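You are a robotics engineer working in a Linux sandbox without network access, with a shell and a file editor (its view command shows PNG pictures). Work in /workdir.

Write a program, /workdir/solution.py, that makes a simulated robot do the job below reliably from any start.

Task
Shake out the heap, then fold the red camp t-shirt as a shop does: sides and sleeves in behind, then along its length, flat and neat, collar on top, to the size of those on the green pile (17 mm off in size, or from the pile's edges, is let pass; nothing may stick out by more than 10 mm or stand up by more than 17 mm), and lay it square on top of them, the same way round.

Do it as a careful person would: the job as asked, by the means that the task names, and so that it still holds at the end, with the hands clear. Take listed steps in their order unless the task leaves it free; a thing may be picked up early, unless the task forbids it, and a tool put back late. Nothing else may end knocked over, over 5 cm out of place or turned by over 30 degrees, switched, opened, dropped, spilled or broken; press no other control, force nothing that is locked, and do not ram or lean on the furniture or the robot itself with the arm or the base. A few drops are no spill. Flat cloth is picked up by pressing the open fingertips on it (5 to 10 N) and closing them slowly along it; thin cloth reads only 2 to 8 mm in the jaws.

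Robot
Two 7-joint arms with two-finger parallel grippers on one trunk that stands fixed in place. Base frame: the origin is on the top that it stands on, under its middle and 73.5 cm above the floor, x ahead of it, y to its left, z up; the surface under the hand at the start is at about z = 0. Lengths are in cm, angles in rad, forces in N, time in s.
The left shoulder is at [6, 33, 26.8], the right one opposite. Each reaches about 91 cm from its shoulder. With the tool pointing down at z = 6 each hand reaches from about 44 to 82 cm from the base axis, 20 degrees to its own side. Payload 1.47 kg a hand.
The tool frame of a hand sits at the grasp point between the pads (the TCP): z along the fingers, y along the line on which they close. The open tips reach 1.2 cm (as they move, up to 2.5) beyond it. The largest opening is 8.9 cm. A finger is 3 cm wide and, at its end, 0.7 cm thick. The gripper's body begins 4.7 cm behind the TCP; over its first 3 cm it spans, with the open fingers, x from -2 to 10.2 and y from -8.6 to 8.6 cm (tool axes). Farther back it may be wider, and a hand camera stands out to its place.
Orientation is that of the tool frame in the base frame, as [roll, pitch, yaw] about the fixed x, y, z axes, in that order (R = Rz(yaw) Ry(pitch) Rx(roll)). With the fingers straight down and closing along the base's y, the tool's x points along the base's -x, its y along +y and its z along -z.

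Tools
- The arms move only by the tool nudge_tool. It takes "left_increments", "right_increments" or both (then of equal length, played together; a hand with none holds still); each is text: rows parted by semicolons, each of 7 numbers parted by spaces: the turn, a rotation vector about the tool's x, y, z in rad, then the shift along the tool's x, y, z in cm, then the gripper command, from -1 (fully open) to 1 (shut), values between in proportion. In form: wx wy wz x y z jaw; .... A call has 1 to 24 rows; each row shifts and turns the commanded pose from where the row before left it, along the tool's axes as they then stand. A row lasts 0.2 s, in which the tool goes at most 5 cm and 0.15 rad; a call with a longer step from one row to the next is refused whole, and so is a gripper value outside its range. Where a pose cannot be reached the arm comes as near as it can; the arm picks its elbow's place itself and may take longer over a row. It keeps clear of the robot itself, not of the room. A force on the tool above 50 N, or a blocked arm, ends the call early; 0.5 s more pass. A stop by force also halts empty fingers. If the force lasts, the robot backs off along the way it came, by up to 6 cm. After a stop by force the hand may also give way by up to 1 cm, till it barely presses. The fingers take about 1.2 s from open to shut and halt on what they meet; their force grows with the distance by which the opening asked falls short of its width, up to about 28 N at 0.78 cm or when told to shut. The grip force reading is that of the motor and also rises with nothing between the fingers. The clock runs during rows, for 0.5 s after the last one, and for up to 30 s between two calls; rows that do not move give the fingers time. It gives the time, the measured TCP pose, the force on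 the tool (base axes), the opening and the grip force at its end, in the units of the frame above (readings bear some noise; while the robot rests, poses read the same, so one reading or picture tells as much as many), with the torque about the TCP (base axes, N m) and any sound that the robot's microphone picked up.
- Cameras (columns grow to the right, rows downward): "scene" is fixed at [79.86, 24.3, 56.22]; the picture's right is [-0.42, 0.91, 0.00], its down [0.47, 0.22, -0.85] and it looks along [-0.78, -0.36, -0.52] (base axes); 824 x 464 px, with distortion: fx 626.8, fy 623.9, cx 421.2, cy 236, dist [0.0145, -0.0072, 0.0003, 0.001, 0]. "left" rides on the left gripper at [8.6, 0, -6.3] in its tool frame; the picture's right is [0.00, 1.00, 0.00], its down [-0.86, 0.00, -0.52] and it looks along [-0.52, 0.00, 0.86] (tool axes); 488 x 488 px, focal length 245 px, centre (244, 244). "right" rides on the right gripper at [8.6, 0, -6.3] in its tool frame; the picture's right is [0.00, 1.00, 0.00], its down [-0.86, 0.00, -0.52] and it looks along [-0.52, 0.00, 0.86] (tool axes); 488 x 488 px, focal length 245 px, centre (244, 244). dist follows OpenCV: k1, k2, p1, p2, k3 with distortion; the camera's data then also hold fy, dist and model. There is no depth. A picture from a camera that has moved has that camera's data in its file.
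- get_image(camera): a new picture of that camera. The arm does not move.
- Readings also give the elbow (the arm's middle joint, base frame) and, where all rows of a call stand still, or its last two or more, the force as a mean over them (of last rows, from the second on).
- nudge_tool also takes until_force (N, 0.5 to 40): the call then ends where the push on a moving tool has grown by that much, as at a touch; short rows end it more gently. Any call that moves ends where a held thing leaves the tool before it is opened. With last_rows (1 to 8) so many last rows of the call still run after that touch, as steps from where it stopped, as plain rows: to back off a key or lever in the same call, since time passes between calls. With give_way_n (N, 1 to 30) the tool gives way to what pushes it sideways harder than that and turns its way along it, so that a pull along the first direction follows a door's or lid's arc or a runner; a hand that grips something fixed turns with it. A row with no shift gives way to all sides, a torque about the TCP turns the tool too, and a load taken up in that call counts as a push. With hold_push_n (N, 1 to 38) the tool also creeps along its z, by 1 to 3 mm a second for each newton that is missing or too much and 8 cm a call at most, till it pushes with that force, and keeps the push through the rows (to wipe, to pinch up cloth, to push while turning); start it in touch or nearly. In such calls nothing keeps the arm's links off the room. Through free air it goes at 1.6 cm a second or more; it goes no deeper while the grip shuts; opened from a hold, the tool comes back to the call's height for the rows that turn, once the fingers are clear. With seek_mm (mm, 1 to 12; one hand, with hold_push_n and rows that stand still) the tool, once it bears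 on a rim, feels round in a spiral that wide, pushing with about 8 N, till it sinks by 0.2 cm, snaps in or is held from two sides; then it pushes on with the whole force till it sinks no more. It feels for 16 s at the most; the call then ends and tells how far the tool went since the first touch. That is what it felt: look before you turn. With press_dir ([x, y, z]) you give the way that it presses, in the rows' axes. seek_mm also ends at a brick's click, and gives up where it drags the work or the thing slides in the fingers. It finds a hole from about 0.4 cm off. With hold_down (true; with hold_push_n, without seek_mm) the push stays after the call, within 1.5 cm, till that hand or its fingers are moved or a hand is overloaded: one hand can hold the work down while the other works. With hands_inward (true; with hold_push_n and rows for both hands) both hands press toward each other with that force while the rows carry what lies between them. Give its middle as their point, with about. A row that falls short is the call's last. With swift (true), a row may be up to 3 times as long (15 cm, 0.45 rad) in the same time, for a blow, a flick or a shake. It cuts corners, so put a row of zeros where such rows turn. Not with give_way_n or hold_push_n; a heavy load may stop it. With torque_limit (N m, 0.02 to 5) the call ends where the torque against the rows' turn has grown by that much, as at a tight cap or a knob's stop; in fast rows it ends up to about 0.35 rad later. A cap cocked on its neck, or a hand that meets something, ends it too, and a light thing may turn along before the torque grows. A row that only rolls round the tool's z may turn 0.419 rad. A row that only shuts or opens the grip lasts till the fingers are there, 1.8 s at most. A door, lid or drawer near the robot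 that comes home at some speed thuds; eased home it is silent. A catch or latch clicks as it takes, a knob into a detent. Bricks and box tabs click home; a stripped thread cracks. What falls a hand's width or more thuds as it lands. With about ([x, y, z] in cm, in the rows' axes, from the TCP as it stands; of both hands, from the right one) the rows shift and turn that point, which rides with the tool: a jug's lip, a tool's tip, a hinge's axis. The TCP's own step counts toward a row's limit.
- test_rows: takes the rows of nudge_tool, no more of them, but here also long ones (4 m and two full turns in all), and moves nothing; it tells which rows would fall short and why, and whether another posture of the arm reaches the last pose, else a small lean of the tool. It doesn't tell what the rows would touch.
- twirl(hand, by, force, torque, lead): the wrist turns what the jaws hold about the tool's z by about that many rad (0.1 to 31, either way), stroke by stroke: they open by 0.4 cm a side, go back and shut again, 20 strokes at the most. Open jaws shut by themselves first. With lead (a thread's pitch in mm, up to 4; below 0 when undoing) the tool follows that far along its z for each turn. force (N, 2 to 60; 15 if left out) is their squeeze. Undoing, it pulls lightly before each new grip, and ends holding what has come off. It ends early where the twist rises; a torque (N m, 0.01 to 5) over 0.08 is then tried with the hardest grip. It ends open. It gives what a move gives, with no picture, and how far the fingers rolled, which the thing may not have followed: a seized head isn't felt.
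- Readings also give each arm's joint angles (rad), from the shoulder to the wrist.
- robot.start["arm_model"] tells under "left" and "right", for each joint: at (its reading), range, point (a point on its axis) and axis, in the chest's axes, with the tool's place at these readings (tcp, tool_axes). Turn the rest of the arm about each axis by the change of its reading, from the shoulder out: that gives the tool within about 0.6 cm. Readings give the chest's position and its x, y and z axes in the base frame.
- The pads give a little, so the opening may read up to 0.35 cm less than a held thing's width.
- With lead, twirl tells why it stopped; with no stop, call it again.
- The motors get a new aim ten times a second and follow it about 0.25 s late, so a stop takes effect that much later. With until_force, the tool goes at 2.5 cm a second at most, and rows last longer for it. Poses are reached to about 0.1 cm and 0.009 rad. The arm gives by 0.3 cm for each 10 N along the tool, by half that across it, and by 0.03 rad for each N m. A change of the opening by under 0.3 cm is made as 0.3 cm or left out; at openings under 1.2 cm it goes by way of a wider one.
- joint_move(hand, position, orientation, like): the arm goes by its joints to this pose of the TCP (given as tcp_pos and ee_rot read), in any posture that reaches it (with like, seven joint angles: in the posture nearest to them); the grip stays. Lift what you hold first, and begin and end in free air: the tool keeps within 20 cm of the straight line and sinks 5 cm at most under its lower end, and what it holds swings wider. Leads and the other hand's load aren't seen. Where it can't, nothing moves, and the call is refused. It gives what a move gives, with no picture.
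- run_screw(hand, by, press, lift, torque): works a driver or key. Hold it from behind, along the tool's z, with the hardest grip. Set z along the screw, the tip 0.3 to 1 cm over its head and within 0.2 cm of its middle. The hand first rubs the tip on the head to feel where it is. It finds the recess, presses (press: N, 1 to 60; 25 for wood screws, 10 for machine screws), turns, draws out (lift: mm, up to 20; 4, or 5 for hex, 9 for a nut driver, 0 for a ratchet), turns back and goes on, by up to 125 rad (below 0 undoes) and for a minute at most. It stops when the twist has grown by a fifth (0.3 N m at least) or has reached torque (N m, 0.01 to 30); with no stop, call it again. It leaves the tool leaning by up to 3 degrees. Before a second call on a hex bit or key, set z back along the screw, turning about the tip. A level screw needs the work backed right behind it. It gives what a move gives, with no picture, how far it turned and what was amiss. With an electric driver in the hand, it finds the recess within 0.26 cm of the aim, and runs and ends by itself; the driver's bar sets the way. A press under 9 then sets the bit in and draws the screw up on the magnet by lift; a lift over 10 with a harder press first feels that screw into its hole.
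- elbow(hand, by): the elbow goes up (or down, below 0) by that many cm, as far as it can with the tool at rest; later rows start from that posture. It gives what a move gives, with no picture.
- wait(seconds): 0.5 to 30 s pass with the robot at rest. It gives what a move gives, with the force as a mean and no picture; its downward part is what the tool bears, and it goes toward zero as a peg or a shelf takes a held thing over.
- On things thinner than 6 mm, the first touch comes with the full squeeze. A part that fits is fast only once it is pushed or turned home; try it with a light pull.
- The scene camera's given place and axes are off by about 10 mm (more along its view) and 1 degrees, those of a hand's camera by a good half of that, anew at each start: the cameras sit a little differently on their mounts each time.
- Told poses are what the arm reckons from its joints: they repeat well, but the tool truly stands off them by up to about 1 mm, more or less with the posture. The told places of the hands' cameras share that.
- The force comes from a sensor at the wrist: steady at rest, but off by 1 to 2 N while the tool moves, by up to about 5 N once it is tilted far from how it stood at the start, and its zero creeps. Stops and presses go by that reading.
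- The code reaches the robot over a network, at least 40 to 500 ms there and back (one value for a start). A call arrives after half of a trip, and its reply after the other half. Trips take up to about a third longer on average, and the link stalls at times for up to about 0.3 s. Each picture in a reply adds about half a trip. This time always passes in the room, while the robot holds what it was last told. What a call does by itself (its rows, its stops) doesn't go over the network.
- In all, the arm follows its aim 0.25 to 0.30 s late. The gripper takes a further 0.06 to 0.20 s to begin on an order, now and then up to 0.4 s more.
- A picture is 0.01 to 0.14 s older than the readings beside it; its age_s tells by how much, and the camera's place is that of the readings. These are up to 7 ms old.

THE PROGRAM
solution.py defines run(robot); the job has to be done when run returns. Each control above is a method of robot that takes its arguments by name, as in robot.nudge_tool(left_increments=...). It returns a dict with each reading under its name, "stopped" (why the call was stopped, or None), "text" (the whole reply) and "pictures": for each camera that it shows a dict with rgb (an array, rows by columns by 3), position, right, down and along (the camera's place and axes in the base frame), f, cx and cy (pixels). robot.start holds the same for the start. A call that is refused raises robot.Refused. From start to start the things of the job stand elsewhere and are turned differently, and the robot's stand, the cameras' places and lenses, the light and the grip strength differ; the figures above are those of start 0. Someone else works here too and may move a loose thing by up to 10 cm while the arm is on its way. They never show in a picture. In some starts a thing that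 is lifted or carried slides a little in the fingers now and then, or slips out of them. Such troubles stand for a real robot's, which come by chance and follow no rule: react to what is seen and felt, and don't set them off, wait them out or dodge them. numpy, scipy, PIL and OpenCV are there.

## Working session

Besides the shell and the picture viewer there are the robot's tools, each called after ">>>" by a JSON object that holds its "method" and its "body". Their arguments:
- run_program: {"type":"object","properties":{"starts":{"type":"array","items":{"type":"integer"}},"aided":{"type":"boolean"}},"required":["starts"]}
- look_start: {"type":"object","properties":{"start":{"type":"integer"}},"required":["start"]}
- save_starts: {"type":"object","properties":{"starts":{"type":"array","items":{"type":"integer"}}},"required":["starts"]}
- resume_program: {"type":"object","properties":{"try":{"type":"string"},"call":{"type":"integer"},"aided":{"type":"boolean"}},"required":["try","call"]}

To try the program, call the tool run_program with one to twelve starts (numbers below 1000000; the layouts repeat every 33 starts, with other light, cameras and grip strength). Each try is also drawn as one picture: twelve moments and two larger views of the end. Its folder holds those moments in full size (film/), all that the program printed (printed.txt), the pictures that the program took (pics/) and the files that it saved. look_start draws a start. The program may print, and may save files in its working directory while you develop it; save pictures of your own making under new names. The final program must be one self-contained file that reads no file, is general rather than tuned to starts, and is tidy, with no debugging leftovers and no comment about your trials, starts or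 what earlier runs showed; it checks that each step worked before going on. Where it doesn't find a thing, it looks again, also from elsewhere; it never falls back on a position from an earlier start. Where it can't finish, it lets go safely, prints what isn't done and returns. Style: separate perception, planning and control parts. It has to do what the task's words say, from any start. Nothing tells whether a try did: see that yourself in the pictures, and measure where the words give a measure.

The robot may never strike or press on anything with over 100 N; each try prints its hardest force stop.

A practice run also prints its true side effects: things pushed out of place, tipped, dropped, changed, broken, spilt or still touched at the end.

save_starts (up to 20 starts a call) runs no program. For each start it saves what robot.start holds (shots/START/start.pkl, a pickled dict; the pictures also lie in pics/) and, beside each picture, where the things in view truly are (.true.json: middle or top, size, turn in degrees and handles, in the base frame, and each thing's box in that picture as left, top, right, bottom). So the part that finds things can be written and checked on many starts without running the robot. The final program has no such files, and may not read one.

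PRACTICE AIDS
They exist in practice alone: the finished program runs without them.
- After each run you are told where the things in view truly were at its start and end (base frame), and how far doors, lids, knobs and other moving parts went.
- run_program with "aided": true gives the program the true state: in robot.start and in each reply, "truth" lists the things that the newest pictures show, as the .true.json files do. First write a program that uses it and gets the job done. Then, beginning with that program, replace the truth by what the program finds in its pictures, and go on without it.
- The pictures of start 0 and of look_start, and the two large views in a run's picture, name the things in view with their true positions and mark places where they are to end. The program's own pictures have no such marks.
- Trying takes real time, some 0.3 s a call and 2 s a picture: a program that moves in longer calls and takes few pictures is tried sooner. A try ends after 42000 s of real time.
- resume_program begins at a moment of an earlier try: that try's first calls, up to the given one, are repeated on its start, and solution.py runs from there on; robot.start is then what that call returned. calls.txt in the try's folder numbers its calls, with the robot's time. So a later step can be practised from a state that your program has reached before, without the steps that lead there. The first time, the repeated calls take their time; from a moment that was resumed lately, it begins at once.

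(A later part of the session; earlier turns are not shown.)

```bash
cd /workdir; for f in h0 h1 g1 e5 lib sv sh; do echo "#### $f"; cat dev/$f.py; done
```

```text
#### h0
MOUNTS8={'left':np.array([0,-.0044,.0016,.2877,.2195,-.5161]),'right':np.array([-.0017,-.0061,0,.4196,.4761,-.4492])}
def arc(now,c,n,zend,shorts,k,tilt,steps,spin=None):
    legs=[]
    for f in np.arange(1,steps+1)/steps:
        a=math.pi*f; leg={}
        for h,p in now.items():
            d=(c-p.tip[:2])@n; short=shorts[h]
            leg[h]=pose_at(h,p.tip[:2]+n*(2*d-short)*(1-math.cos(a))/2,p.tip[2]+(zend[h]-p.tip[2])*f+k*d*math.sin(a),p.yaw+(spin[h]*f if spin else 0),0,p.lean*(1-f)-n*rad(tilt[h])*f)
        legs.append(leg)
    return legs
def fold_over(G,hands,c,n,zend,short,tilt,k=0.7,steps=10,sweep=2.5,spin=None):
    now=G.A.poses(hands)
    for share in (1,0.5,0):
        legs=arc(now,c,n,zend,short,k,{h:t*share for h,t in tilt.items()},steps,spin)
        if G.A.can_reach(legs): break
    G.A.move(legs,step=3.5)
    G.release({h:n for h in hands},sweep)
def side_folds(G,S,mid,look=True):
    m=G.shirt(mid); S=fit_spread(m,np.array([1.,0]),dense(OUTLINE))[0]
    for hs in (RIGHT,LEFT):
        if hs==LEFT: m=G.shirt(mid)
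        s=SIDE[hs]; hh=other(hs); v=unit(S.axes[1]); o=perp(v)*s
        e1=edge_at(m,S.at(s*15.6,3.0),o); e2=edge_at(m,S.at(s*24,31.3),o,0.8)
        G.pinch({hh:(e1,-o,side_yaw(hh,e1,o,v)),hs:(e2,-o,side_yaw(hs,e2,o,v))},inset=1.8)
        fold_over(G,HANDS,S.at(0,21)+o*9.2,-o,{hh:1.6,hs:1.9},{hh:1.6,hs:0.7},{hh:30,hs:15},sweep=2.2)
    return S
#### h1
def run(robot):
    robot=Spy(robot); G=Rig(robot); A=G.A; R,L=RIGHT,LEFT; G.mounts=MOUNTS8; robot.notes["mounts"]=G.mounts
    mid=(34,-6); m=G.shirt(mid); S=fit_spread(m,np.array([1.,0]),dense(OUTLINE))[0]; v=unit(S.axes[1])
    for h in (R,L):
        s=SIDE[h]; o=perp(v)*s
        for e,zend,short,tilt in ((edge_at(m,S.at(s*15.6,3.0),o),1.6,1.2,30),(edge_at(m,S.at(s*24,31.3),o,0.8),1.9,0.3,15)):
            G.pinch({h:(e,-o,side_yaw(h,e,o,v))},inset=1.8,lean={h:-o*rad(5)})
            fold_over(G,[h],S.at(0,21)+o*9.2,-o,{h:zend},{h:short},{h:tilt},sweep=2.2,steps=8)
        m=G.shirt(mid,plane=0.8)
    B=fit_box(m,v,rad(10)); robot.log("strip",B); v=B.up; u=perp(v); g={}
    for h in HANDS:
        o=u*SIDE[h]; p=edge_at(m,B.at(0,16),o)-o*1.7; e=edge_at(m,p,v,0.5); g[h]=(e,-v,side_yaw(h,e,v,o)); robot.log("edge",B.local(e))
    G.pinch(g,inset=2.9,gap=4.4,hover=1.2,lean={h:-v*rad(6) for h in HANDS}); now=A.poses(HANDS); legs=[]
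    for f in np.arange(1,15)/14:
        leg={}
        for h,p in now.items():
            q=B.local(p.tip[:2]); end=B.at(q[0],-B.length/2+0.4); d=np.linalg.norm(end-p.tip[:2])/2
            leg[h]=pose_at(h,p.tip[:2]+(end-p.tip[:2])*(1-math.cos(math.pi*f))/2,p.tip[2]+(2.0-p.tip[2])*f+0.8*d*math.sin(math.pi*f),p.yaw,0,p.lean*(1-f)+v*rad(20)*f)
        legs.append(leg)
    A.move(legs,step=3.5); A.picture(R); A.picture(L)
    G.release({h:-v for h in HANDS},4)
    P=find_pile(G.look((50,38),50,L),G.table); robot.notes["pile"]=vars(P)
    m=G.shirt((26,-5),42,plane=1.5); B=fit_box(m,-v,rad(10)); robot.log("packet",B); v=-B.up; u=perp(v); g={}
    tilt=rad(20)
    for h in HANDS:
        o=u*SIDE[h]; e=edge_at(m,B.at(0,-B.length/2+16.9),o); g[h]=(e,-o,side_yaw(h,e,o,v)); robot.log("edge",B.local(e))
    G.pinch(g,inset=2.8,gap=4.4,hover=1.8,lean={h:g[h][1]*tilt for h in HANDS}); now=A.poses(HANDS)
    w=np.linalg.norm(now[L].tip-now[R].tip); c=(now[L].tip+now[R].tip)[:2]/2; hang=(B.at(0,-B.length/2)-c)@v
    robot.log("w",w,"hang",hang)
    def both(c,z,ahead,lean=0):
        turn=near_angle(heading(ahead)-heading(v),0,2*math.pi)
        return {h:pose_at(h,c+perp(ahead)*SIDE[h]*w/2,z,now[h].yaw+turn,0,ahead*lean-perp(ahead)*SIDE[h]*tilt) for h in HANDS}
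    a=-P.up; far=P.at(0,-B.length/2+0.5)
    A.move([both(c+v*5,8,v),both(c+v*(hang-3),hang-1,v),both(c+v*(hang-3),hang+10,v)],step=3.5)
    A.picture("scene")
    legs=[both(far-a*1.0,hang+9,a),both(far-a*1.0,hang+6,a),both(far-a*(hang-2),10.5,a),both(far-a*hang,6.4,a)]
    A.move(legs[:2],step=3,slack=4); A.move(legs[2:],step=2.0,slack=4)
    now=A.poses(HANDS); out={h:perp(a)*SIDE[h] for h in HANDS}
    A.move([{**{h:p.shifted(out[h]*0.7,0.3,gap=2.) for h,p in now.items()},"rows":3},{h:p.shifted(out[h]*1.5,0.8,gap=2.) for h,p in now.items()},{h:p.shifted(out[h]*4.5,0.8,gap=2.) for h,p in now.items()},{h:p.shifted(out[h]*5,5,gap=2.) for h,p in now.items()}],step=1.6,slack=9)
    G.look(P.centre,42,L); A.picture("scene")
#### g1
def run(robot):
    robot=Spy(robot); G=Rig(robot); A=G.A; R,L=RIGHT,LEFT
    G.survey(); yc=-6.; m=G.shirt((38,-8)); T=np.array(robot.truth["own_corners"])[:2,:2]; T=T[np.argsort(T[:,1])]
    u=unit(T[1]-T[0]); n=perp(u); g={}
    for h,t in zip((R,L),T):
        p=edge_at(m,t+n*2,u*SIDE[h])-u*SIDE[h]*1.9; e=edge_at(m,p,-n); g[h]=(e,n,easy_grip_yaw(h,e,n))
    G.pinch(g); now=A.poses(HANDS); w=max(27.4,np.linalg.norm(now[L].tip-now[R].tip))
    at=lambda x,z:{h:pose_at(h,(x,yc+SIDE[h]*w/2),z,near_angle(math.pi/2,now[h].yaw,math.pi),0) for h in HANDS}
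    A.move([{h:p.shifted((-3,0),8) for h,p in now.items()},at(42,45)])
    A.move([at(42,38),{"rows":1},at(42,45),{"rows":1}],step=14,swift=True)
    A.move([at(58,43),at(54,38),at(18,3),at(15,0.8)],step=3.6)
    G.release({h:np.array([-1.,0]) for h in HANDS},2.5)
    mid=(34,yc); m=G.shirt(mid); B=measure_flat(m,np.array([1.,0])); v,u=B.up,perp(B.up); g={}; goal={}
    for h in HANDS:
        o=u*SIDE[h]; t=extreme(m,o+0.3*v); e=edge_at(m,t-v*1.8,o,0.8); g[h]=(e,-o,easy_grip_yaw(h,e,o)); goal[h]=B.at(SIDE[h]*22.4,-10.9)
        robot.log("sleeve",B.local(t),B.local(e))
    G.pinch(g,inset=1.5); now=A.poses(HANDS)
    A.move([{h:pose_at(h,(p.tip[:2]*2+goal[h])/3,2.0,p.yaw,0) for h,p in now.items()},{h:pose_at(h,goal[h],0.8,p.yaw,0) for h,p in now.items()}],step=1.2)
    G.release({h:u*SIDE[h] for h in HANDS},3)
    m=G.shirt(mid); B=measure_flat(m,v); v,u=B.up,perp(B.up)
    for h in (R,L):
        o=u*SIDE[h]; line=B.at(SIDE[h]*9.2,0)
        hem=edge_at(m,B.at(SIDE[h]*13,-30),-v); e=edge_at(m,hem+v*3,o)
        G.pinch({h:(e,-o,easy_grip_yaw(h,e,o))}); G.turn_over([h],line,-o,1.4,0.9,tilt=30,steps=6,sweep=2)
        t=extreme(m,o+0.3*v); e=edge_at(m,t-v*2.4,o,0.6); n=unit(-o+0.4*v)
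        G.pinch({h:(e,n,easy_grip_yaw(h,e,n))}); G.turn_over([h],line,-o,1.8,0.9,spin={h:-2*near_angle(heading(n)-heading(-o),0,2*math.pi)})
        m=G.shirt(mid)
    g={}
    for h in HANDS:
        o=u*SIDE[h]; p=edge_at(m,B.at(0,-38),o)-o*2.0; e=edge_at(m,p,-v); n=unit(v-o*0.45); g[h]=(e,n,side_yaw(h,e,n,o))
    G.pinch(g,inset=2,gap=3.5,hover=1.0)
    G.turn_over(HANDS,B.at(0,-22.2),v,3.0,1.5,k=0.65,tilt=20,steps=14,spin={h:SIDE[h]*rad(24) for h in HANDS})
    G.look((44,yc),42)
#### e5
def shake(A,hands,amp=12,n=2):
    up={h:A.measured(h,A.aim[h]) for h in hands}; dn={h:replace(p,pos=p.pos-[0,0,amp]) for h,p in up.items()}
    A.move([dn,{"rows":1},up,{"rows":1}]*n,step=14.5,swift=True,tag="shake")
def far_tip(pic,a):
    Q=cells(red_mask(pic)); Q=Q[Q[:,1]>a[1]]
    tip=Q[np.argmax(np.linalg.norm(Q-a,axis=1))]
    d=unit(tip-Q[np.linalg.norm(Q-tip,axis=1)<4].mean(0))
    return tip,d
def grip_yaw(h,xy,d): return near_angle(heading(d),mid_yaw(h,xy),math.pi)
def lift_two(A,width,H,x=48,yc=-10):
    cur={h:A.measured(h,A.aim[h]) for h in HANDS}
    line=heading(cur["left"].pos[:2]-cur["right"].pos[:2]); sep=np.linalg.norm(cur["left"].pos-cur["right"].pos)
    sg={"left":1,"right":-1}
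    yaw={h:near_angle(math.pi/2,cur[h].yaw+math.pi/2-line,math.pi) for h in HANDS}
    for h in HANDS:
        m=mid_yaw(h,(x,yc+sg[h]*width/2))
        if abs(yaw[h]-m)>rad(160): yaw[h]=near_angle(yaw[h],m,math.pi)
    A.move([{h:replace(cur[h],pos=cur[h].pos+[0,0,8]) for h in HANDS},{h:P(h,[x,yc+sg[h]*width/2,H],yaw[h],0) for h in HANDS}],tag="lift2")
    return yaw
def stretch(A,extra,force=4):
    cur={h:A.measured(h,A.aim[h]) for h in HANDS}; d=unit(cur["left"].pos-cur["right"].pos)
    A.move([{"left":replace(cur["left"],pos=cur["left"].pos+d*extra/2),"right":replace(cur["right"],pos=cur["right"].pos-d*extra/2)}],step=0.5,until_force=force,tag="stretch")
    return np.linalg.norm(A.aim["left"].pos-A.aim["right"].pos)
def lay_two(A,hang,x0,x1,yaw):
    cur={h:A.measured(h,A.aim[h]) for h in HANDS}; s=np.sign(x1-x0)
    at=lambda x,z,gap=0:{h:P(h,[x,cur[h].pos[1],z],yaw[h],gap) for h in HANDS}
    A.move([at(x0,hang+3),at(x1-s*6,6),at(x1,3.6)],tag="lay2",step=4)
    A.move([{**at(x1,3.6,3),"rows":3},at(x1+s,10,4)],tag="release")
def observe(A,xy,h="right"):
    o=other(h)
    A.move([{h:view_pose(h,xy),o:P(o,[32,SHOULDER[o][1]*1.05,35],A.aim[o].yaw if abs(A.aim[o].yaw-mid_yaw(o,[32,SHOULDER[o][1]]))<2.6 else mid_yaw(o,[32,SHOULDER[o][1]]),4)}],tag="observe")
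    return A.look(h)
def run(robot):
    robot=Spy(robot); A=Arms(robot); R,L="right","left"
    c=np.array(robot.truth["centre"]); rng=np.random.default_rng(int(c[0]*100)+1)
    p=c[:2]+rng.uniform(-3,3,2); y=mid_yaw(R,p)+0.6
    A.move([{L:P(L,[32,33,40],rad(120),4),R:P(R,[*p,20],y,4)}],tag="top")
    A.move([{R:P(R,[*p,6.5],y,4)},{R:P(R,[*p,6.5],y,0),"rows":2}],tag="top")
    a=np.array([40,-42.])
    for rnd in range(2):
        cur=A.measured(R,A.aim[R]); y=near_angle(math.pi/2,cur.yaw,math.pi) if rnd else rad(-90)
        if abs(y-mid_yaw(R,a))>2.6: y=near_angle(y,mid_yaw(R,a),math.pi)
        hang=[40,54][rnd]
        A.move([{R:replace(cur,pos=cur.pos+[0,0,12])},{R:P(R,[40,3,hang+5],y,0)}],tag="lift")
        shake(A,[R],n=1)
        A.move([{R:P(R,[40,6,hang],y,0)},{R:P(R,[40,-34,12],y,0)},{R:P(R,[*a,4],y,0)}],tag="lay")
        if rnd==0:
            A.move([{R:P(R,[*a,4],y,4),"rows":3},{R:P(R,[*a,12],y,4)},{R:view_pose(R,[40,-22])}],tag="release")
            tip,d=far_tip(A.look(R),a); q=tip-1.8*d
            pinch(A,{R:(q,grip_yaw(R,q,d))})
        else:
            A.move([{L:view_pose(L,[40,-5],height=45)}],tag="view")
            tip,d=far_tip(A.look(L),a); q=tip-1.8*d
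            pinch(A,{L:(q,grip_yaw(L,q,d))})
    sep=np.linalg.norm(A.aim[L].pos-A.aim[R].pos)
    yaw=lift_two(A,sep-1,42)
    w=stretch(A,14); robot.log("width",w); robot.tag="hung"; A.look("scene")
    shake(A,HANDS,amp=8,n=1)
    lay_two(A,34,56,22,yaw)
    for rnd in range(2):
        pic=observe(A,[40,-10]); T=np.array(robot.truth["own_corners"])
        m=red_mask(pic); Q=cells(m); cnt=cv2.findContours(m.astype(np.uint8),cv2.RETR_EXTERNAL,cv2.CHAIN_APPROX_NONE)[0][0][:,0,::-1]*RES+[X0,Y0]
        ex=[np.linalg.norm(cnt-t[:2],axis=1).min()<2.0 for t in T]; robot.log("exposed",ex)
        if ex[0] and ex[1] and np.linalg.norm(T[0]-T[1])>16: pair,W,hang=(0,1),24,46
        elif ex[2] and ex[3]: pair,W,hang=(2,3),42,36
        else: break
        pts=sorted([T[k,:2] for k in pair],key=lambda t:t[1]+0.3*t[0]); tg={}
        for h,t in zip((R,L),pts):
            q=t+1.8*unit(Q[np.linalg.norm(Q-t,axis=1)<5].mean(0)-t); tg[h]=(q,grip_yaw(h,q,pts[1]-pts[0]))
        robot.log("pair",pair,tg)
        A.move([{h:P(h,[*q,25],y,4) for h,(q,y) in tg.items()}],tag="over")
        pinch(A,tg)
        sep=np.linalg.norm(A.aim[L].pos-A.aim[R].pos)
        yaw=lift_two(A,max(min(sep,W+4),W),hang+6)
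        w=stretch(A,12); robot.log("width",w); robot.tag="hung"; A.look("scene")
        shake(A,HANDS,amp=8,n=1)
        lay_two(A,hang,62,17 if pair==(0,1) else 24,yaw)
    observe(A,[40,-10])
#### lib
import math
from dataclasses import dataclass, replace
import cv2
import numpy as np
from scipy.spatial.transform import Rotation

HANDS=("left","right")
SHOULDER={"left":np.array([6.,33.]),"right":np.array([6.,-33.])}
DOWN=np.diag([-1.,1.,-1.])
def unit(v): return np.asarray(v,float)/(np.linalg.norm(v)+1e-9)
def perp(v): return np.array([-v[1],v[0]])
def heading(v): return math.atan2(v[1],v[0])
def direction(a): return np.array([math.cos(a),math.sin(a)])
def other(h): return "left" if h=="right" else "right"
rad=math.radians
@dataclass
class Pose:
    pos: np.ndarray
    yaw: float
    lean: np.ndarray   # horizontal way in which the fingers lean, rad
    gap: float
    def rot(s):
        return Rotation.from_rotvec([s.lean[1],-s.lean[0],0]).as_matrix()@Rotation.from_rotvec([0,0,s.yaw]).as_matrix()@DOWN
    def blend(s,o,t):
        return Pose(s.pos+(o.pos-s.pos)*t,s.yaw+(o.yaw-s.yaw)*t,s.lean+(o.lean-s.lean)*t,s.gap+(o.gap-s.gap)*t)
def reach_lean(h,pos):
    d=np.asarray(pos[:2])-SHOULDER[h]; r=np.linalg.norm(d)
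    for deg in sorted(range(-20,76),key=abs):
        b=rad(deg); w=math.hypot(r-24.7*math.sin(b)-7.6*math.cos(b),pos[2]+24.7*math.cos(b)-7.6*math.sin(b)-26.8)
        if 13<w<62: return unit(d)*b
    return unit(d)*rad(60)
def mid_yaw(h,xy): return heading(np.asarray(xy[:2])-SHOULDER[h])+(math.pi if h=="left" else -math.pi)
def near_angle(a,ref,period): return a+period*round((ref-a)/period)
def P(h,pos,yaw,gap,lean=None):
    pos=np.array(pos,float)
    return Pose(pos,yaw,reach_lean(h,pos) if lean is None else np.array(lean,float),gap)
class Arms:
    def __init__(s,robot):
        s.robot=robot; s.reply=robot.start; s.aim={}
        for h in HANDS:
            gap=s.reply[h+"_finger_gap"]; p=s.measured(h,None); p.gap=gap if gap>1.5 else 0.; s.aim[h]=p
    def measured(s,h,ref):
        pos=np.array(s.reply[h+"_tcp_pos"],float); R=Rotation.from_euler("xyz",s.reply[h+"_ee_rot"]).as_matrix()
        z=R[:,2]; lean=unit(z[:2])*math.acos(min(1,-z[2]))
        flat=Rotation.from_rotvec([lean[1],-lean[0],0]).as_matrix().T@R
        yaw=near_angle(heading(-flat[:2,0]),mid_yaw(h,pos) if ref is None else ref.yaw,2*math.pi)
        return Pose(pos,yaw,lean,ref.gap if ref else 0.)
    def gap(s,h): return s.reply[h+"_finger_gap"]
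    def force(s,h): return np.array(s.reply[h+"_wrist_force"])
    def move(s,legs,step=4.8,turn=0.145,tag="",**kw):
        "legs: list of dicts hand->Pose, with optional 'rows'"
        hands=[h for h in HANDS if any(h in l for l in legs)]
        track={h:[s.measured(h,s.aim[h])] for h in hands}
        for leg in legs:
            a={h:track[h][-1] for h in hands}; b={h:leg.get(h,a[h]) for h in hands}
            n=max([leg.get("rows",1)]+[math.ceil(max(np.linalg.norm(b[h].pos-a[h].pos)/step,
                 (abs(b[h].yaw-a[h].yaw)+np.linalg.norm(b[h].lean-a[h].lean))/turn)-1e-6) for h in hands])
            for h in hands: track[h]+=[a[h].blend(b[h],(i+1)/n) for i in range(n)]
        rows={h:[s.row(a,b) for a,b in zip(track[h],track[h][1:])] for h in hands}
        N=len(rows[hands[0]]); k=math.ceil(N/24); per=math.ceil(N/k)
        for i in range(0,N,per):
            setattr(s.robot,"tag",tag) if type(s.robot).__name__=="Spy" else None
            s.reply=s.robot.nudge_tool(**{h+"_increments":";".join(rows[h][i:i+per]) for h in hands},**kw)
            for h in hands: s.aim[h]=s.measured(h,track[h][min(i+per,N)])
            if s.reply["stopped"]: return False
        return True
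    @staticmethod
    def row(a,b):
        R=a.rot()
        v=[*Rotation.from_matrix(R.T@b.rot()).as_rotvec(),*(R.T@(b.pos-a.pos)),np.clip(1-2*b.gap/8.9,-1,1)]
        return " ".join(f"{x:.5f}" for x in v)
    def look(s,h): return s.robot.get_image(camera=h)["pictures"][h]
def project(p,Q):
    q=np.asarray(Q,float)-p['position']
    z=q@p['along']; zz=np.where(z>1e-3,z,np.nan)
    return np.stack([p['cx']+p['f']*(q@p['right'])/zz-0.5,p['cy']+p['f']*(q@p['down'])/zz-0.5],-1)
X0,X1,Y0,Y1,RES=-10,80,-70,70,0.25
def ortho(p,img,z=0):
    X,Y=np.meshgrid(np.arange(X0,X1,RES),np.arange(Y0,Y1,RES),indexing='ij')
    uv=np.nan_to_num(project(p,np.stack([X,Y,np.full_like(X,z)],-1)),nan=-10).astype(np.float32)
    return cv2.remap(img,uv[...,0],uv[...,1],cv2.INTER_LINEAR)
def redness(rgb):
    l=np.log(cv2.GaussianBlur(rgb.astype(np.float32),(0,0),0.7)+6)
    return l[...,0]+l[...,2]-2*l[...,1]
def red_mask(p,z=0.6):
    f=redness(p['rgb']); f-=np.median(f[:280])
    m=((f>0.5)&(p['rgb'][...,0]>35)).astype(np.float32)
    o=(ortho(p,m,z)>0.5).astype(np.uint8)
    o=cv2.morphologyEx(o,cv2.MORPH_CLOSE,np.ones((5,5),np.uint8))
    n,lab,st,_=cv2.connectedComponentsWithStats(o)
    return lab==1+np.argmax(st[1:,4])
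def cells(m):
    i,j=np.nonzero(m); return np.stack([X0+i*RES,Y0+j*RES],1)
def view_pose(h,xy,height=56,yaw=None,gap=4.):
    "the hand's camera looks down on xy"
    yaw=mid_yaw(h,xy) if yaw is None else yaw
    cam=-direction(yaw); lean=cam*rad(18)
    p=Pose(np.zeros(3),yaw,lean,gap)
    p.pos=np.array([*xy,height])-p.rot()@np.array([8.6,0,-6.3])
    return p
def pinch(A,targets,gap=4.,push=6,top=9):
    "targets: hand -> (xy,yaw)"
    A.move([{h:P(h,[*xy,top],yaw,gap) for h,(xy,yaw) in targets.items()},
            {**{h:P(h,[*xy,3.0],yaw,gap) for h,(xy,yaw) in targets.items()},"rows":3}],tag="approach")
    now={h:A.measured(h,A.aim[h]) for h in targets}
    A.move([{**now,"rows":4},{**{h:replace(p,gap=0.,pos=p.pos+[0.07,0,0]) for h,p in now.items()},"rows":7},{"rows":1}],hold_push_n=push,tag="pinch")
#### sv
from sh import *
"calibrated top views and raw scene pictures of runs"
cols=int(sys.argv[1]); ims=[]
for d in sys.argv[2:]:
    rec=pickle.load(open(d+'/rec.pkl','rb')); M=rec[0].get('notes',{}).get('mounts')
    for f,r,t in looks(d):
        lab=d.split('/')[-1].replace('start','')+' '+str(r['n'])
        if 'survey' in r['tag']: continue
        if r['cam']=='scene':
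            im=cv2.imread(f); im=cv2.resize(im,(600,338)); im=np.pad(im,((0,202),(0,0),(0,0))); cv2.putText(im,lab,(5,22),0,0.7,(255,255,255),2); ims.append(im)
        else:
            v=View(r['cam'],load(f),M[r['cam']])
            if r['tag'].split('/')[-1] not in ('look','shirt'):
                im=np.pad(cv2.resize(cv2.imread(f),(540,540)),((0,0),(0,60),(0,0))); cv2.putText(im,lab,(5,22),0,0.7,(255,255,255),2); ims.append(im); continue
            im=top(v,t,lab) if v.eye[2]>46 else top(v,t,lab,half=(16.2,18),res=0.06,z=6.6 if t and t['top_z']>6.5 else 1.8)
            g=[q for q in r['truth'] or [] if 'green' in q['name'] and q['centre'][2]>3]
            if g and v.eye[2]<46:
                B=Box(np.array(g[0]['centre'][:2]),direction(rad(g[0]['yaw']+90)),18.9,22.9)
                Q=np.array([B.at(a*9.45,b*11.45) for a,b in((1,1),(1,-1),(-1,-1),(-1,1))])
                cv2.polylines(im,[((Q-v.eye[:2]+[16.2,18])[:,::-1]/0.06).round().astype(np.int32)],True,(255,255,0),1)
            ims.append(im)
ims=ims[int(os.environ.get("SKIP",0)):]
mont(ims,cols,min(600,1900//cols),'/workdir/dev/m.png')
#### sh
import sys; sys.path.insert(0,'/workdir/dev')
from show import *
exec("".join(open(f'/workdir/src/{n}.py').read() for n in ('a_head','b_maps','c_things')))
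def views(d,skip=('survey',)):
    rec=pickle.load(open(d+'/rec.pkl','rb')); M=rec[0].get('notes',{}).get('mounts') or {h:np.zeros(6) for h in HANDS}
    for f,r,t in looks(d):
        if r['cam']!='scene' and not any(s in r['tag'] for s in skip): yield View(r['cam'],load(f),M[r['cam']]),r,t
def top(v,t,label,c=None,half=(27,30),res=0.1,z=0.6):
    c=v.eye[:2] if c is None else c
    X,Y=np.meshgrid(np.arange(-half[0],half[0],res)+c[0],np.arange(-half[1],half[1],res)+c[1],indexing='ij')
    im=cv2.remap(v.rgb,v.pixel(np.stack([X,Y],-1),z).astype(np.float32),None,cv2.INTER_CUBIC)[:,:,::-1].copy()
    if t:
        for k,q in enumerate(t['own_corners']+[t['neck']]):
            cv2.putText(im,'HhSsN'[k],(int((q[1]-Y[0,0])/res)-4,int((q[0]-X[0,0])/res)+4),0,0.5,(0,255,255),1)
        label+=f" z{t['top_z']}"
    cv2.putText(im,label,(5,22),0,0.7,(255,255,255),2); return im
if __name__=='__main__':
    cols=int(sys.argv[1]); ims=[top(v,t,d.split('/')[-1].replace('start','')+' '+str(r['n'])) for d in sys.argv[2:] for v,r,t in views(d)]
    mont(ims,cols,min(600,1900//cols),'/workdir/dev/m.png')
```

View /workdir/start0/pics/000_scene.png

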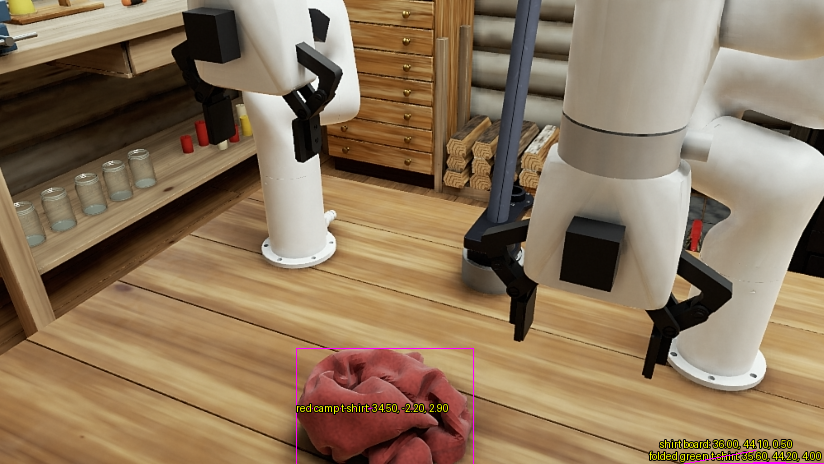

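```bash
cd /workdir; nproc; free -g; ls runs/008_start8 runs/008_start8/pics runs/022_start8; cat runs/008_start8/log.txt | cut -c1-220 | head -90
```

```text
2
               total        used        free      shared  buff/cache   available
Mem:               3           0           3           0           0           3
Swap:              0           0           0
runs/008_start8:
calls.txt
film
film.png
log.txt
pics
printed.txt
rec.pkl
solution.py

runs/008_start8/pics:
000_left.json
000_left.png
000_right.json
000_right.png
000_scene.json
000_scene.png
009_right.json
009_right.png
019_left.json
019_left.png
027_scene.json
027_scene.png
034_right.json
034_right.png
043_scene.json
043_scene.png
050_right.json
050_right.png
058_scene.json
058_scene.png
064_right.json
064_right.png

runs/022_start8:
calls.txt
film
film.png
log.txt
pics
printed.txt
rec.pkl
solution.py
[1] top t=3.7 real=3 | l [31.99, 32.98, 39.99] F[0.4, 0.0, 0.3] g4.0 e52 | r [44.06, -6.84, 20.04] F[0.1, -0.4, -0.2] g4.0 e56 
[2] top t=11.5 real=116 | l [31.99, 32.98, 39.98] F[0.2, 0.2, 0.0] g4.0 e52 | r [44.11, -6.89, 6.5] F[0.3, 0.1, 0.0] g0.52 e54 
[3] lift t=14.1 real=170 | l [31.99, 32.98, 39.98] F[0.3, 0.1, 0.1] g4.0 e52 | r [39.86, 2.89, 45.06] F[-0.2, 0.0, -0.7] g0.52 e55 
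[4] shake t=16.0 real=199 | l [31.99, 32.99, 39.98] F[0.1, 0.2, 0.0] g4.0 e52 | r [39.86, 2.92, 45.1] F[0.2, -0.1, -0.7] g0.52 e55 
[5] lay t=20.0 real=264 | l [31.99, 32.98, 39.96] F[0.1, 0.1, 0.2] g4.0 e52 | r [39.95, -42.2, 4.12] F[-0.6, 0.7, 2.3] g0.52 e55 
[6] release t=24.0 real=301 | l [32.0, 32.98, 39.97] F[0.1, 0.1, 0.0] g4.0 e52 | r [34.01, -23.62, 47.2] F[0.1, -0.3, -0.6] g4.04 e52 
[7] look right release {'own_corners': [[39.0, -10.3, 0.2], [33.4, -17.4, 2.4], [41.5, -31.5, 3.2], [44.4, -18.4, 1.0]], 'neck': [46.1, -37.2, 3.2], 'lies_open': 0.33, 'top_z': 6.8}
[8] approach t=27.7 real=308 | l [31.99, 32.98, 39.97] F[0.0, 0.1, 0.0] g4.0 e52 | r [39.53, -12.06, 2.95] F[0.3, 0.0, -0.1] g4.04 e55 
[9] pinch t=32.7 real=371 | l [31.99, 32.98, 39.97] F[0.1, 0.2, -0.1] g4.0 e52 | r [39.64, -11.93, 2.72] F[-1.0, -0.2, 6.0] g0.4 e55 
[10] lift t=36.1 real=413 | l [32.0, 32.98, 39.97] F[0.0, 0.1, 0.0] g4.0 e52 | r [39.73, 2.88, 58.69] F[0.4, 0.3, -0.8] g0.36 e56 
[11] shake t=38.0 real=431 | l [32.0, 32.98, 39.97] F[0.0, 0.0, -0.1] g4.0 e52 | r [39.74, 2.83, 58.82] F[-0.3, -0.4, -0.8] g0.36 e56 
[12] lay t=42.5 real=478 | l [32.0, 32.98, 39.97] F[0.2, 0.3, 0.1] g4.0 e52 | r [40.19, -42.04, 3.88] F[-0.3, 0.5, 0.7] g0.36 e56 
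[13] view t=44.9 real=510 | l [35.77, -0.41, 36.3] F[0.3, 0.5, 0.0] g4.0 e56 | r [40.22, -41.99, 3.89] F[-0.3, 0.3, 0.6] g0.36 e56 
[14] look left view {'own_corners': [[40.3, -40.9, 2.4], [41.2, -20.7, 3.7], [32.4, -3.5, 0.1], [47.2, -15.4, 1.2]], 'neck': [37.2, -4.8, 1.7], 'lies_open': 0.36, 'top_z': 5.2}
[15] approach t=47.9 real=549 | l [34.61, -4.73, 2.94] F[-0.2, -0.1, 0.4] g4.0 e52 | r [40.22, -42.0, 3.89] F[-0.3, 0.3, 0.6] g0.36 e56 
[16] pinch t=57.3 real=700 | l [34.8, -4.79, 2.86] F[0.5, -0.3, 5.5] g0.68 e52 | r [40.22, -42.0, 3.89] F[-0.3, 0.2, 0.5] g0.36 e56 
[17] lift2 t=60.9 real=748 | l [47.83, 8.14, 41.7] F[0.0, -0.1, -0.3] g0.36 e56 | r [48.03, -28.4, 41.94] F[0.2, 0.1, -0.4] g0.36 e56 
[18] stretch t=64.5 real=793 | l [47.84, 13.89, 41.64] F[0.0, -3.2, -0.2] g0.36 e56 | r [48.09, -34.27, 41.92] F[-0.1, 3.3, -0.7] g0.36 e56 STOP stopped in row 14 (right hand): the force on the tool changed by as much as
width 48.16146281001025
[19] look scene hung {'own_corners': [[48.1, -33.2, 40.5], [50.7, -15.1, 24.6], [47.8, 15.6, 39.2], [48.6, -22.8, 12.2]], 'neck': [48.5, 1.3, 20.8], 'lies_open': 0.15, 'top_z': 41.3}
[20] shake t=66.4 real=818 | l [47.87, 13.92, 41.67] F[0.0, -3.3, -0.6] g0.36 e56 | r [48.05, -34.26, 41.91] F[0.2, 3.2, -0.4] g0.36 e56 
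[21] lay2 t=70.4 real=868 | l [22.08, 13.87, 3.64] F[0.2, -3.0, -0.1] g0.36 e56 | r [21.88, -34.29, 3.76] F[0.2, 3.2, 0.8] g0.36 e53 
[22] release t=73.0 real=886 | l [20.87, 14.01, 9.91] F[-0.1, 0.1, -0.3] g3.96 e53 | r [21.03, -34.23, 9.94] F[0.3, 0.0, -0.2] g3.96 e43 
[23] observe t=75.8 real=888 | l [32.04, 34.66, 35.13] F[0.1, 0.2, -0.3] g3.96 e52 | r [34.72, -13.31, 47.36] F[0.0, 0.0, -0.5] g3.96 e54 
[24] look right observe {'own_corners': [[20.4, -36.5, 1.0], [36.3, -13.9, 1.4], [19.8, 15.3, 0.8], [47.1, -23.5, 0.8]], 'neck': [40.6, 1.2, 0.2], 'lies_open': 0.66, 'top_z': 2.0}
exposed [np.False_, np.False_, np.True_, np.True_]
pair (2, 3) {'right': (array([ 45.60500548, -22.49750742]), -4.099245476239711), 'left': (array([20.62470808, 13.70004482]), 2.183939830939875)}
[25] over t=79.5 real=892 | l [20.61, 13.69, 24.9] F[-0.1, 0.2, -0.6] g3.96 e47 | r [45.67, -22.54, 25.0] F[0.2, -0.1, 0.0] g3.96 e56 
[26] approach t=82.0 real=896 | l [20.71, 13.64, 3.06] F[-0.2, 0.2, 0.1] g3.96 e56 | r [45.64, -22.52, 2.99] F[0.1, 0.0, 0.0] g3.96 e54 
[27] pinch t=87.4 real=949 | l [20.88, 13.43, 2.76] F[-1.1, 0.2, 7.7] g0.36 e56 | r [45.82, -22.49, 2.72] F[-0.1, -0.6, 4.4] g0.4 e54 
[28] lift2 t=91.2 real=985 | l [48.01, 11.87, 41.74] F[0.0, -0.3, -0.7] g0.36 e56 | r [48.05, -31.96, 41.76] F[-0.1, 0.0, -0.4] g0.4 e56 
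[29] stretch t=93.5 real=1003 | l [48.01, 14.5, 41.79] F[0.1, -3.2, -0.4] g0.36 e56 | r [48.1, -34.58, 41.8] F[-0.1, 3.4, -0.2] g0.4 e56 STOP stopped in row 8 (right hand): the force on the tool changed by as much as was
width 49.08008353701123
[30] look scene hung {'own_corners': [[47.7, -25.4, 9.0], [48.5, 2.7, 9.8], [48.0, 16.4, 40.2], [48.2, -36.2, 39.8]], 'neck': [50.0, -9.7, 33.9], 'lies_open': 0.13, 'top_z': 41.2}
[31] shake t=95.4 real=1018 | l [47.96, 14.55, 41.74] F[-0.4, -3.4, -0.5] g0.36 e56 | r [48.05, -34.61, 41.75] F[0.1, 3.6, -0.5] g0.4 e57 
[32] lay2 t=99.8 real=1052 | l [24.16, 14.63, 3.7] F[0.1, -3.9, -0.2] g0.36 e56 | r [24.02, -34.71, 3.64] F[0.1, 3.8, -0.2] g0.4 e54 
[33] release t=102.7 real=1070 | l [23.35, 14.65, 6.72] F[-0.1, 0.2, 0.0] g3.44 e55 | r [23.76, -34.69, 4.38] F[-0.3, 0.0, -0.4] g3.48 e53  right hand out of reach, approached as far as the arm can: row 4 (row 4: the arm
[34] observe t=107.2 real=1074 | l [31.91, 34.76, 34.9] F[-0.1, -0.2, 0.0] g3.96 e52 | r [34.98, -13.51, 47.29] F[0.1, -0.1, -0.2] g4.0 e54 
[35] look right observe {'own_corners': [[49.9, -26.5, 0.3], [52.9, 4.2, 1.2], [23.0, 17.5, 0.7], [20.3, -28.7, 1.2]], 'neck': [31.3, -5.5, 0.7], 'lies_open': 0.71, 'top_z': 2.4}
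exposed [np.True_, np.True_, np.True_, np.True_]
pair (0, 1) {'right': (array([ 49.04153387, -24.91790143]), -1.668206918607766), 'left': (array([51.63156793,  2.92286254]), 1.4733857349820272)}
[36] over t=111.0 real=1077 | l [51.74, 2.99, 25.16] F[0.1, -0.1, 0.0] g3.96 e54 | r [48.94, -24.83, 25.07] F[0.1, -0.1, 0.0] g4.0 e57 
[37] approach t=114.0 real=1087 | l [51.57, 2.81, 2.97] F[-0.4, -0.1, 0.1] g3.96 e49 | r [49.03, -25.03, 2.96] F[0.0, 0.0, 0.0] g4.0 e54 
[38] pinch t=123.1 real=1166 | l [51.76, 2.72, 2.78] F[-1.5, -0.1, 6.6] g0.68 e49 | r [49.12, -24.96, 2.71] F[-1.5, 0.6, 5.9] g0.72 e54 
[39] lift2 t=126.2 real=1190 | l [47.92, 3.78, 51.59] F[0.2, -0.3, -1.5] g0.36 e55 | r [48.04, -23.73, 51.6] F[0.2, 0.3, -0.9] g0.32 e56 
[40] stretch t=128.1 real=1205 | l [47.8, 5.49, 51.75] F[-0.1, -2.9, -0.4] g0.36 e55 | r [48.08, -25.44, 51.72] F[0.1, 2.7, -0.5] g0.32 e56 STOP stopped in row 6 (left hand): the force on the tool changed by as much as w
width 30.931281900367466
[41] look scene hung {'own_corners': [[48.2, -26.6, 49.3], [48.1, 7.1, 50.1], [50.1, 6.9, 16.7], [50.4, -26.4, 15.7]], 'neck': [49.2, -8.2, 9.3], 'lies_open': 0.11, 'top_z': 51.1}
[42] shake t=130.1 real=1221 | l [47.83, 5.52, 51.71] F[-0.3, -3.1, -0.2] g0.36 e55 | r [48.11, -25.44, 51.74] F[-0.2, 2.9, -0.4] g0.32 e56 
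[43] lay2 t=135.6 real=1270 | l [16.95, 5.47, 3.87] F[-0.1, -5.0, -0.1] g0.36 e56 | r [16.95, -25.61, 3.68] F[0.6, 5.0, 0.2] g0.32 e52 
[44] release t=138.0 real=1287 | l [15.85, 5.79, 9.84] F[-0.5, 0.0, 0.0] g4.0 e55 | r [16.02, -25.57, 10.0] F[0.0, -0.1, -0.4] g4.0 e41 
[45] observe t=141.9 real=1289 | l [32.02, 34.54, 35.06] F[-0.4, 0.0, 0.0] g3.96 e51 | r [34.99, -13.39, 47.16] F[-0.3, -0.4, -0.4] g4.0 e54 
[46] look right observe {'own_corners': [[16.1, -26.8, 1.1], [17.3, 3.8, 2.2], [45.1, 8.1, 0.3], [45.5, -26.2, 0.1]], 'neck': [54.8, -8.8, 0.3], 'lies_open': 0.79, 'top_z': 3.3}
```

```bash
cd /workdir; cat dev/show.py; python3 dev/sh.py 5 runs/008_start1 runs/008_start11 runs/008_start17 runs/008_start19; cp dev/m.png dev/m2.png; python3 dev/sh.py 5 runs/008_start23 runs/008_start6 runs/008_start8 runs/008_start9
```

```text
import sys,os; sys.path.insert(0,'/workdir/dev')
from vis import *; from mont import mont
def looks(d):
    rec=pickle.load(open(d+'/rec.pkl','rb'))[1:]
    fs=[f for f in sorted(glob.glob(d+'/pics/*.png')) if not os.path.basename(f).startswith('000_')]
    fs=fs[len(fs)-len(rec):] if len(fs)>len(rec) else fs
    for f,r in zip(fs,rec):
        t=[t for t in (r['truth'] or []) if 'red' in t['name']]
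        yield f,r,(t[0] if t else None)
def tile(f,t,box=(5,70,-50,25),res=0.19,z=0.6,label=''):
    o=ortho(load(f),*box,res=res,z=z)
    if t:
        for k,c in enumerate(t['own_corners']+[t['neck']]):
            cv2.putText(o,'HhSsN'[k],(int((c[1]-box[2])/res)-4,int((c[0]-box[0])/res)+4),0,0.45,(255,255,0),1)
    cv2.putText(o,label,(5,15),0,0.5,(255,255,255),2)
    return o[:,:,::-1]
if __name__=='__main__':
    ims=[]
    for d in sys.argv[2:]:
        for f,r,t in looks(d):
            if r['cam']!='scene': ims.append(tile(f,t,label=d[-7:]+' '+str(r['n'])))
    mont(ims,int(sys.argv[1]),1900//int(sys.argv[1]),'/workdir/dev/m.png')
```

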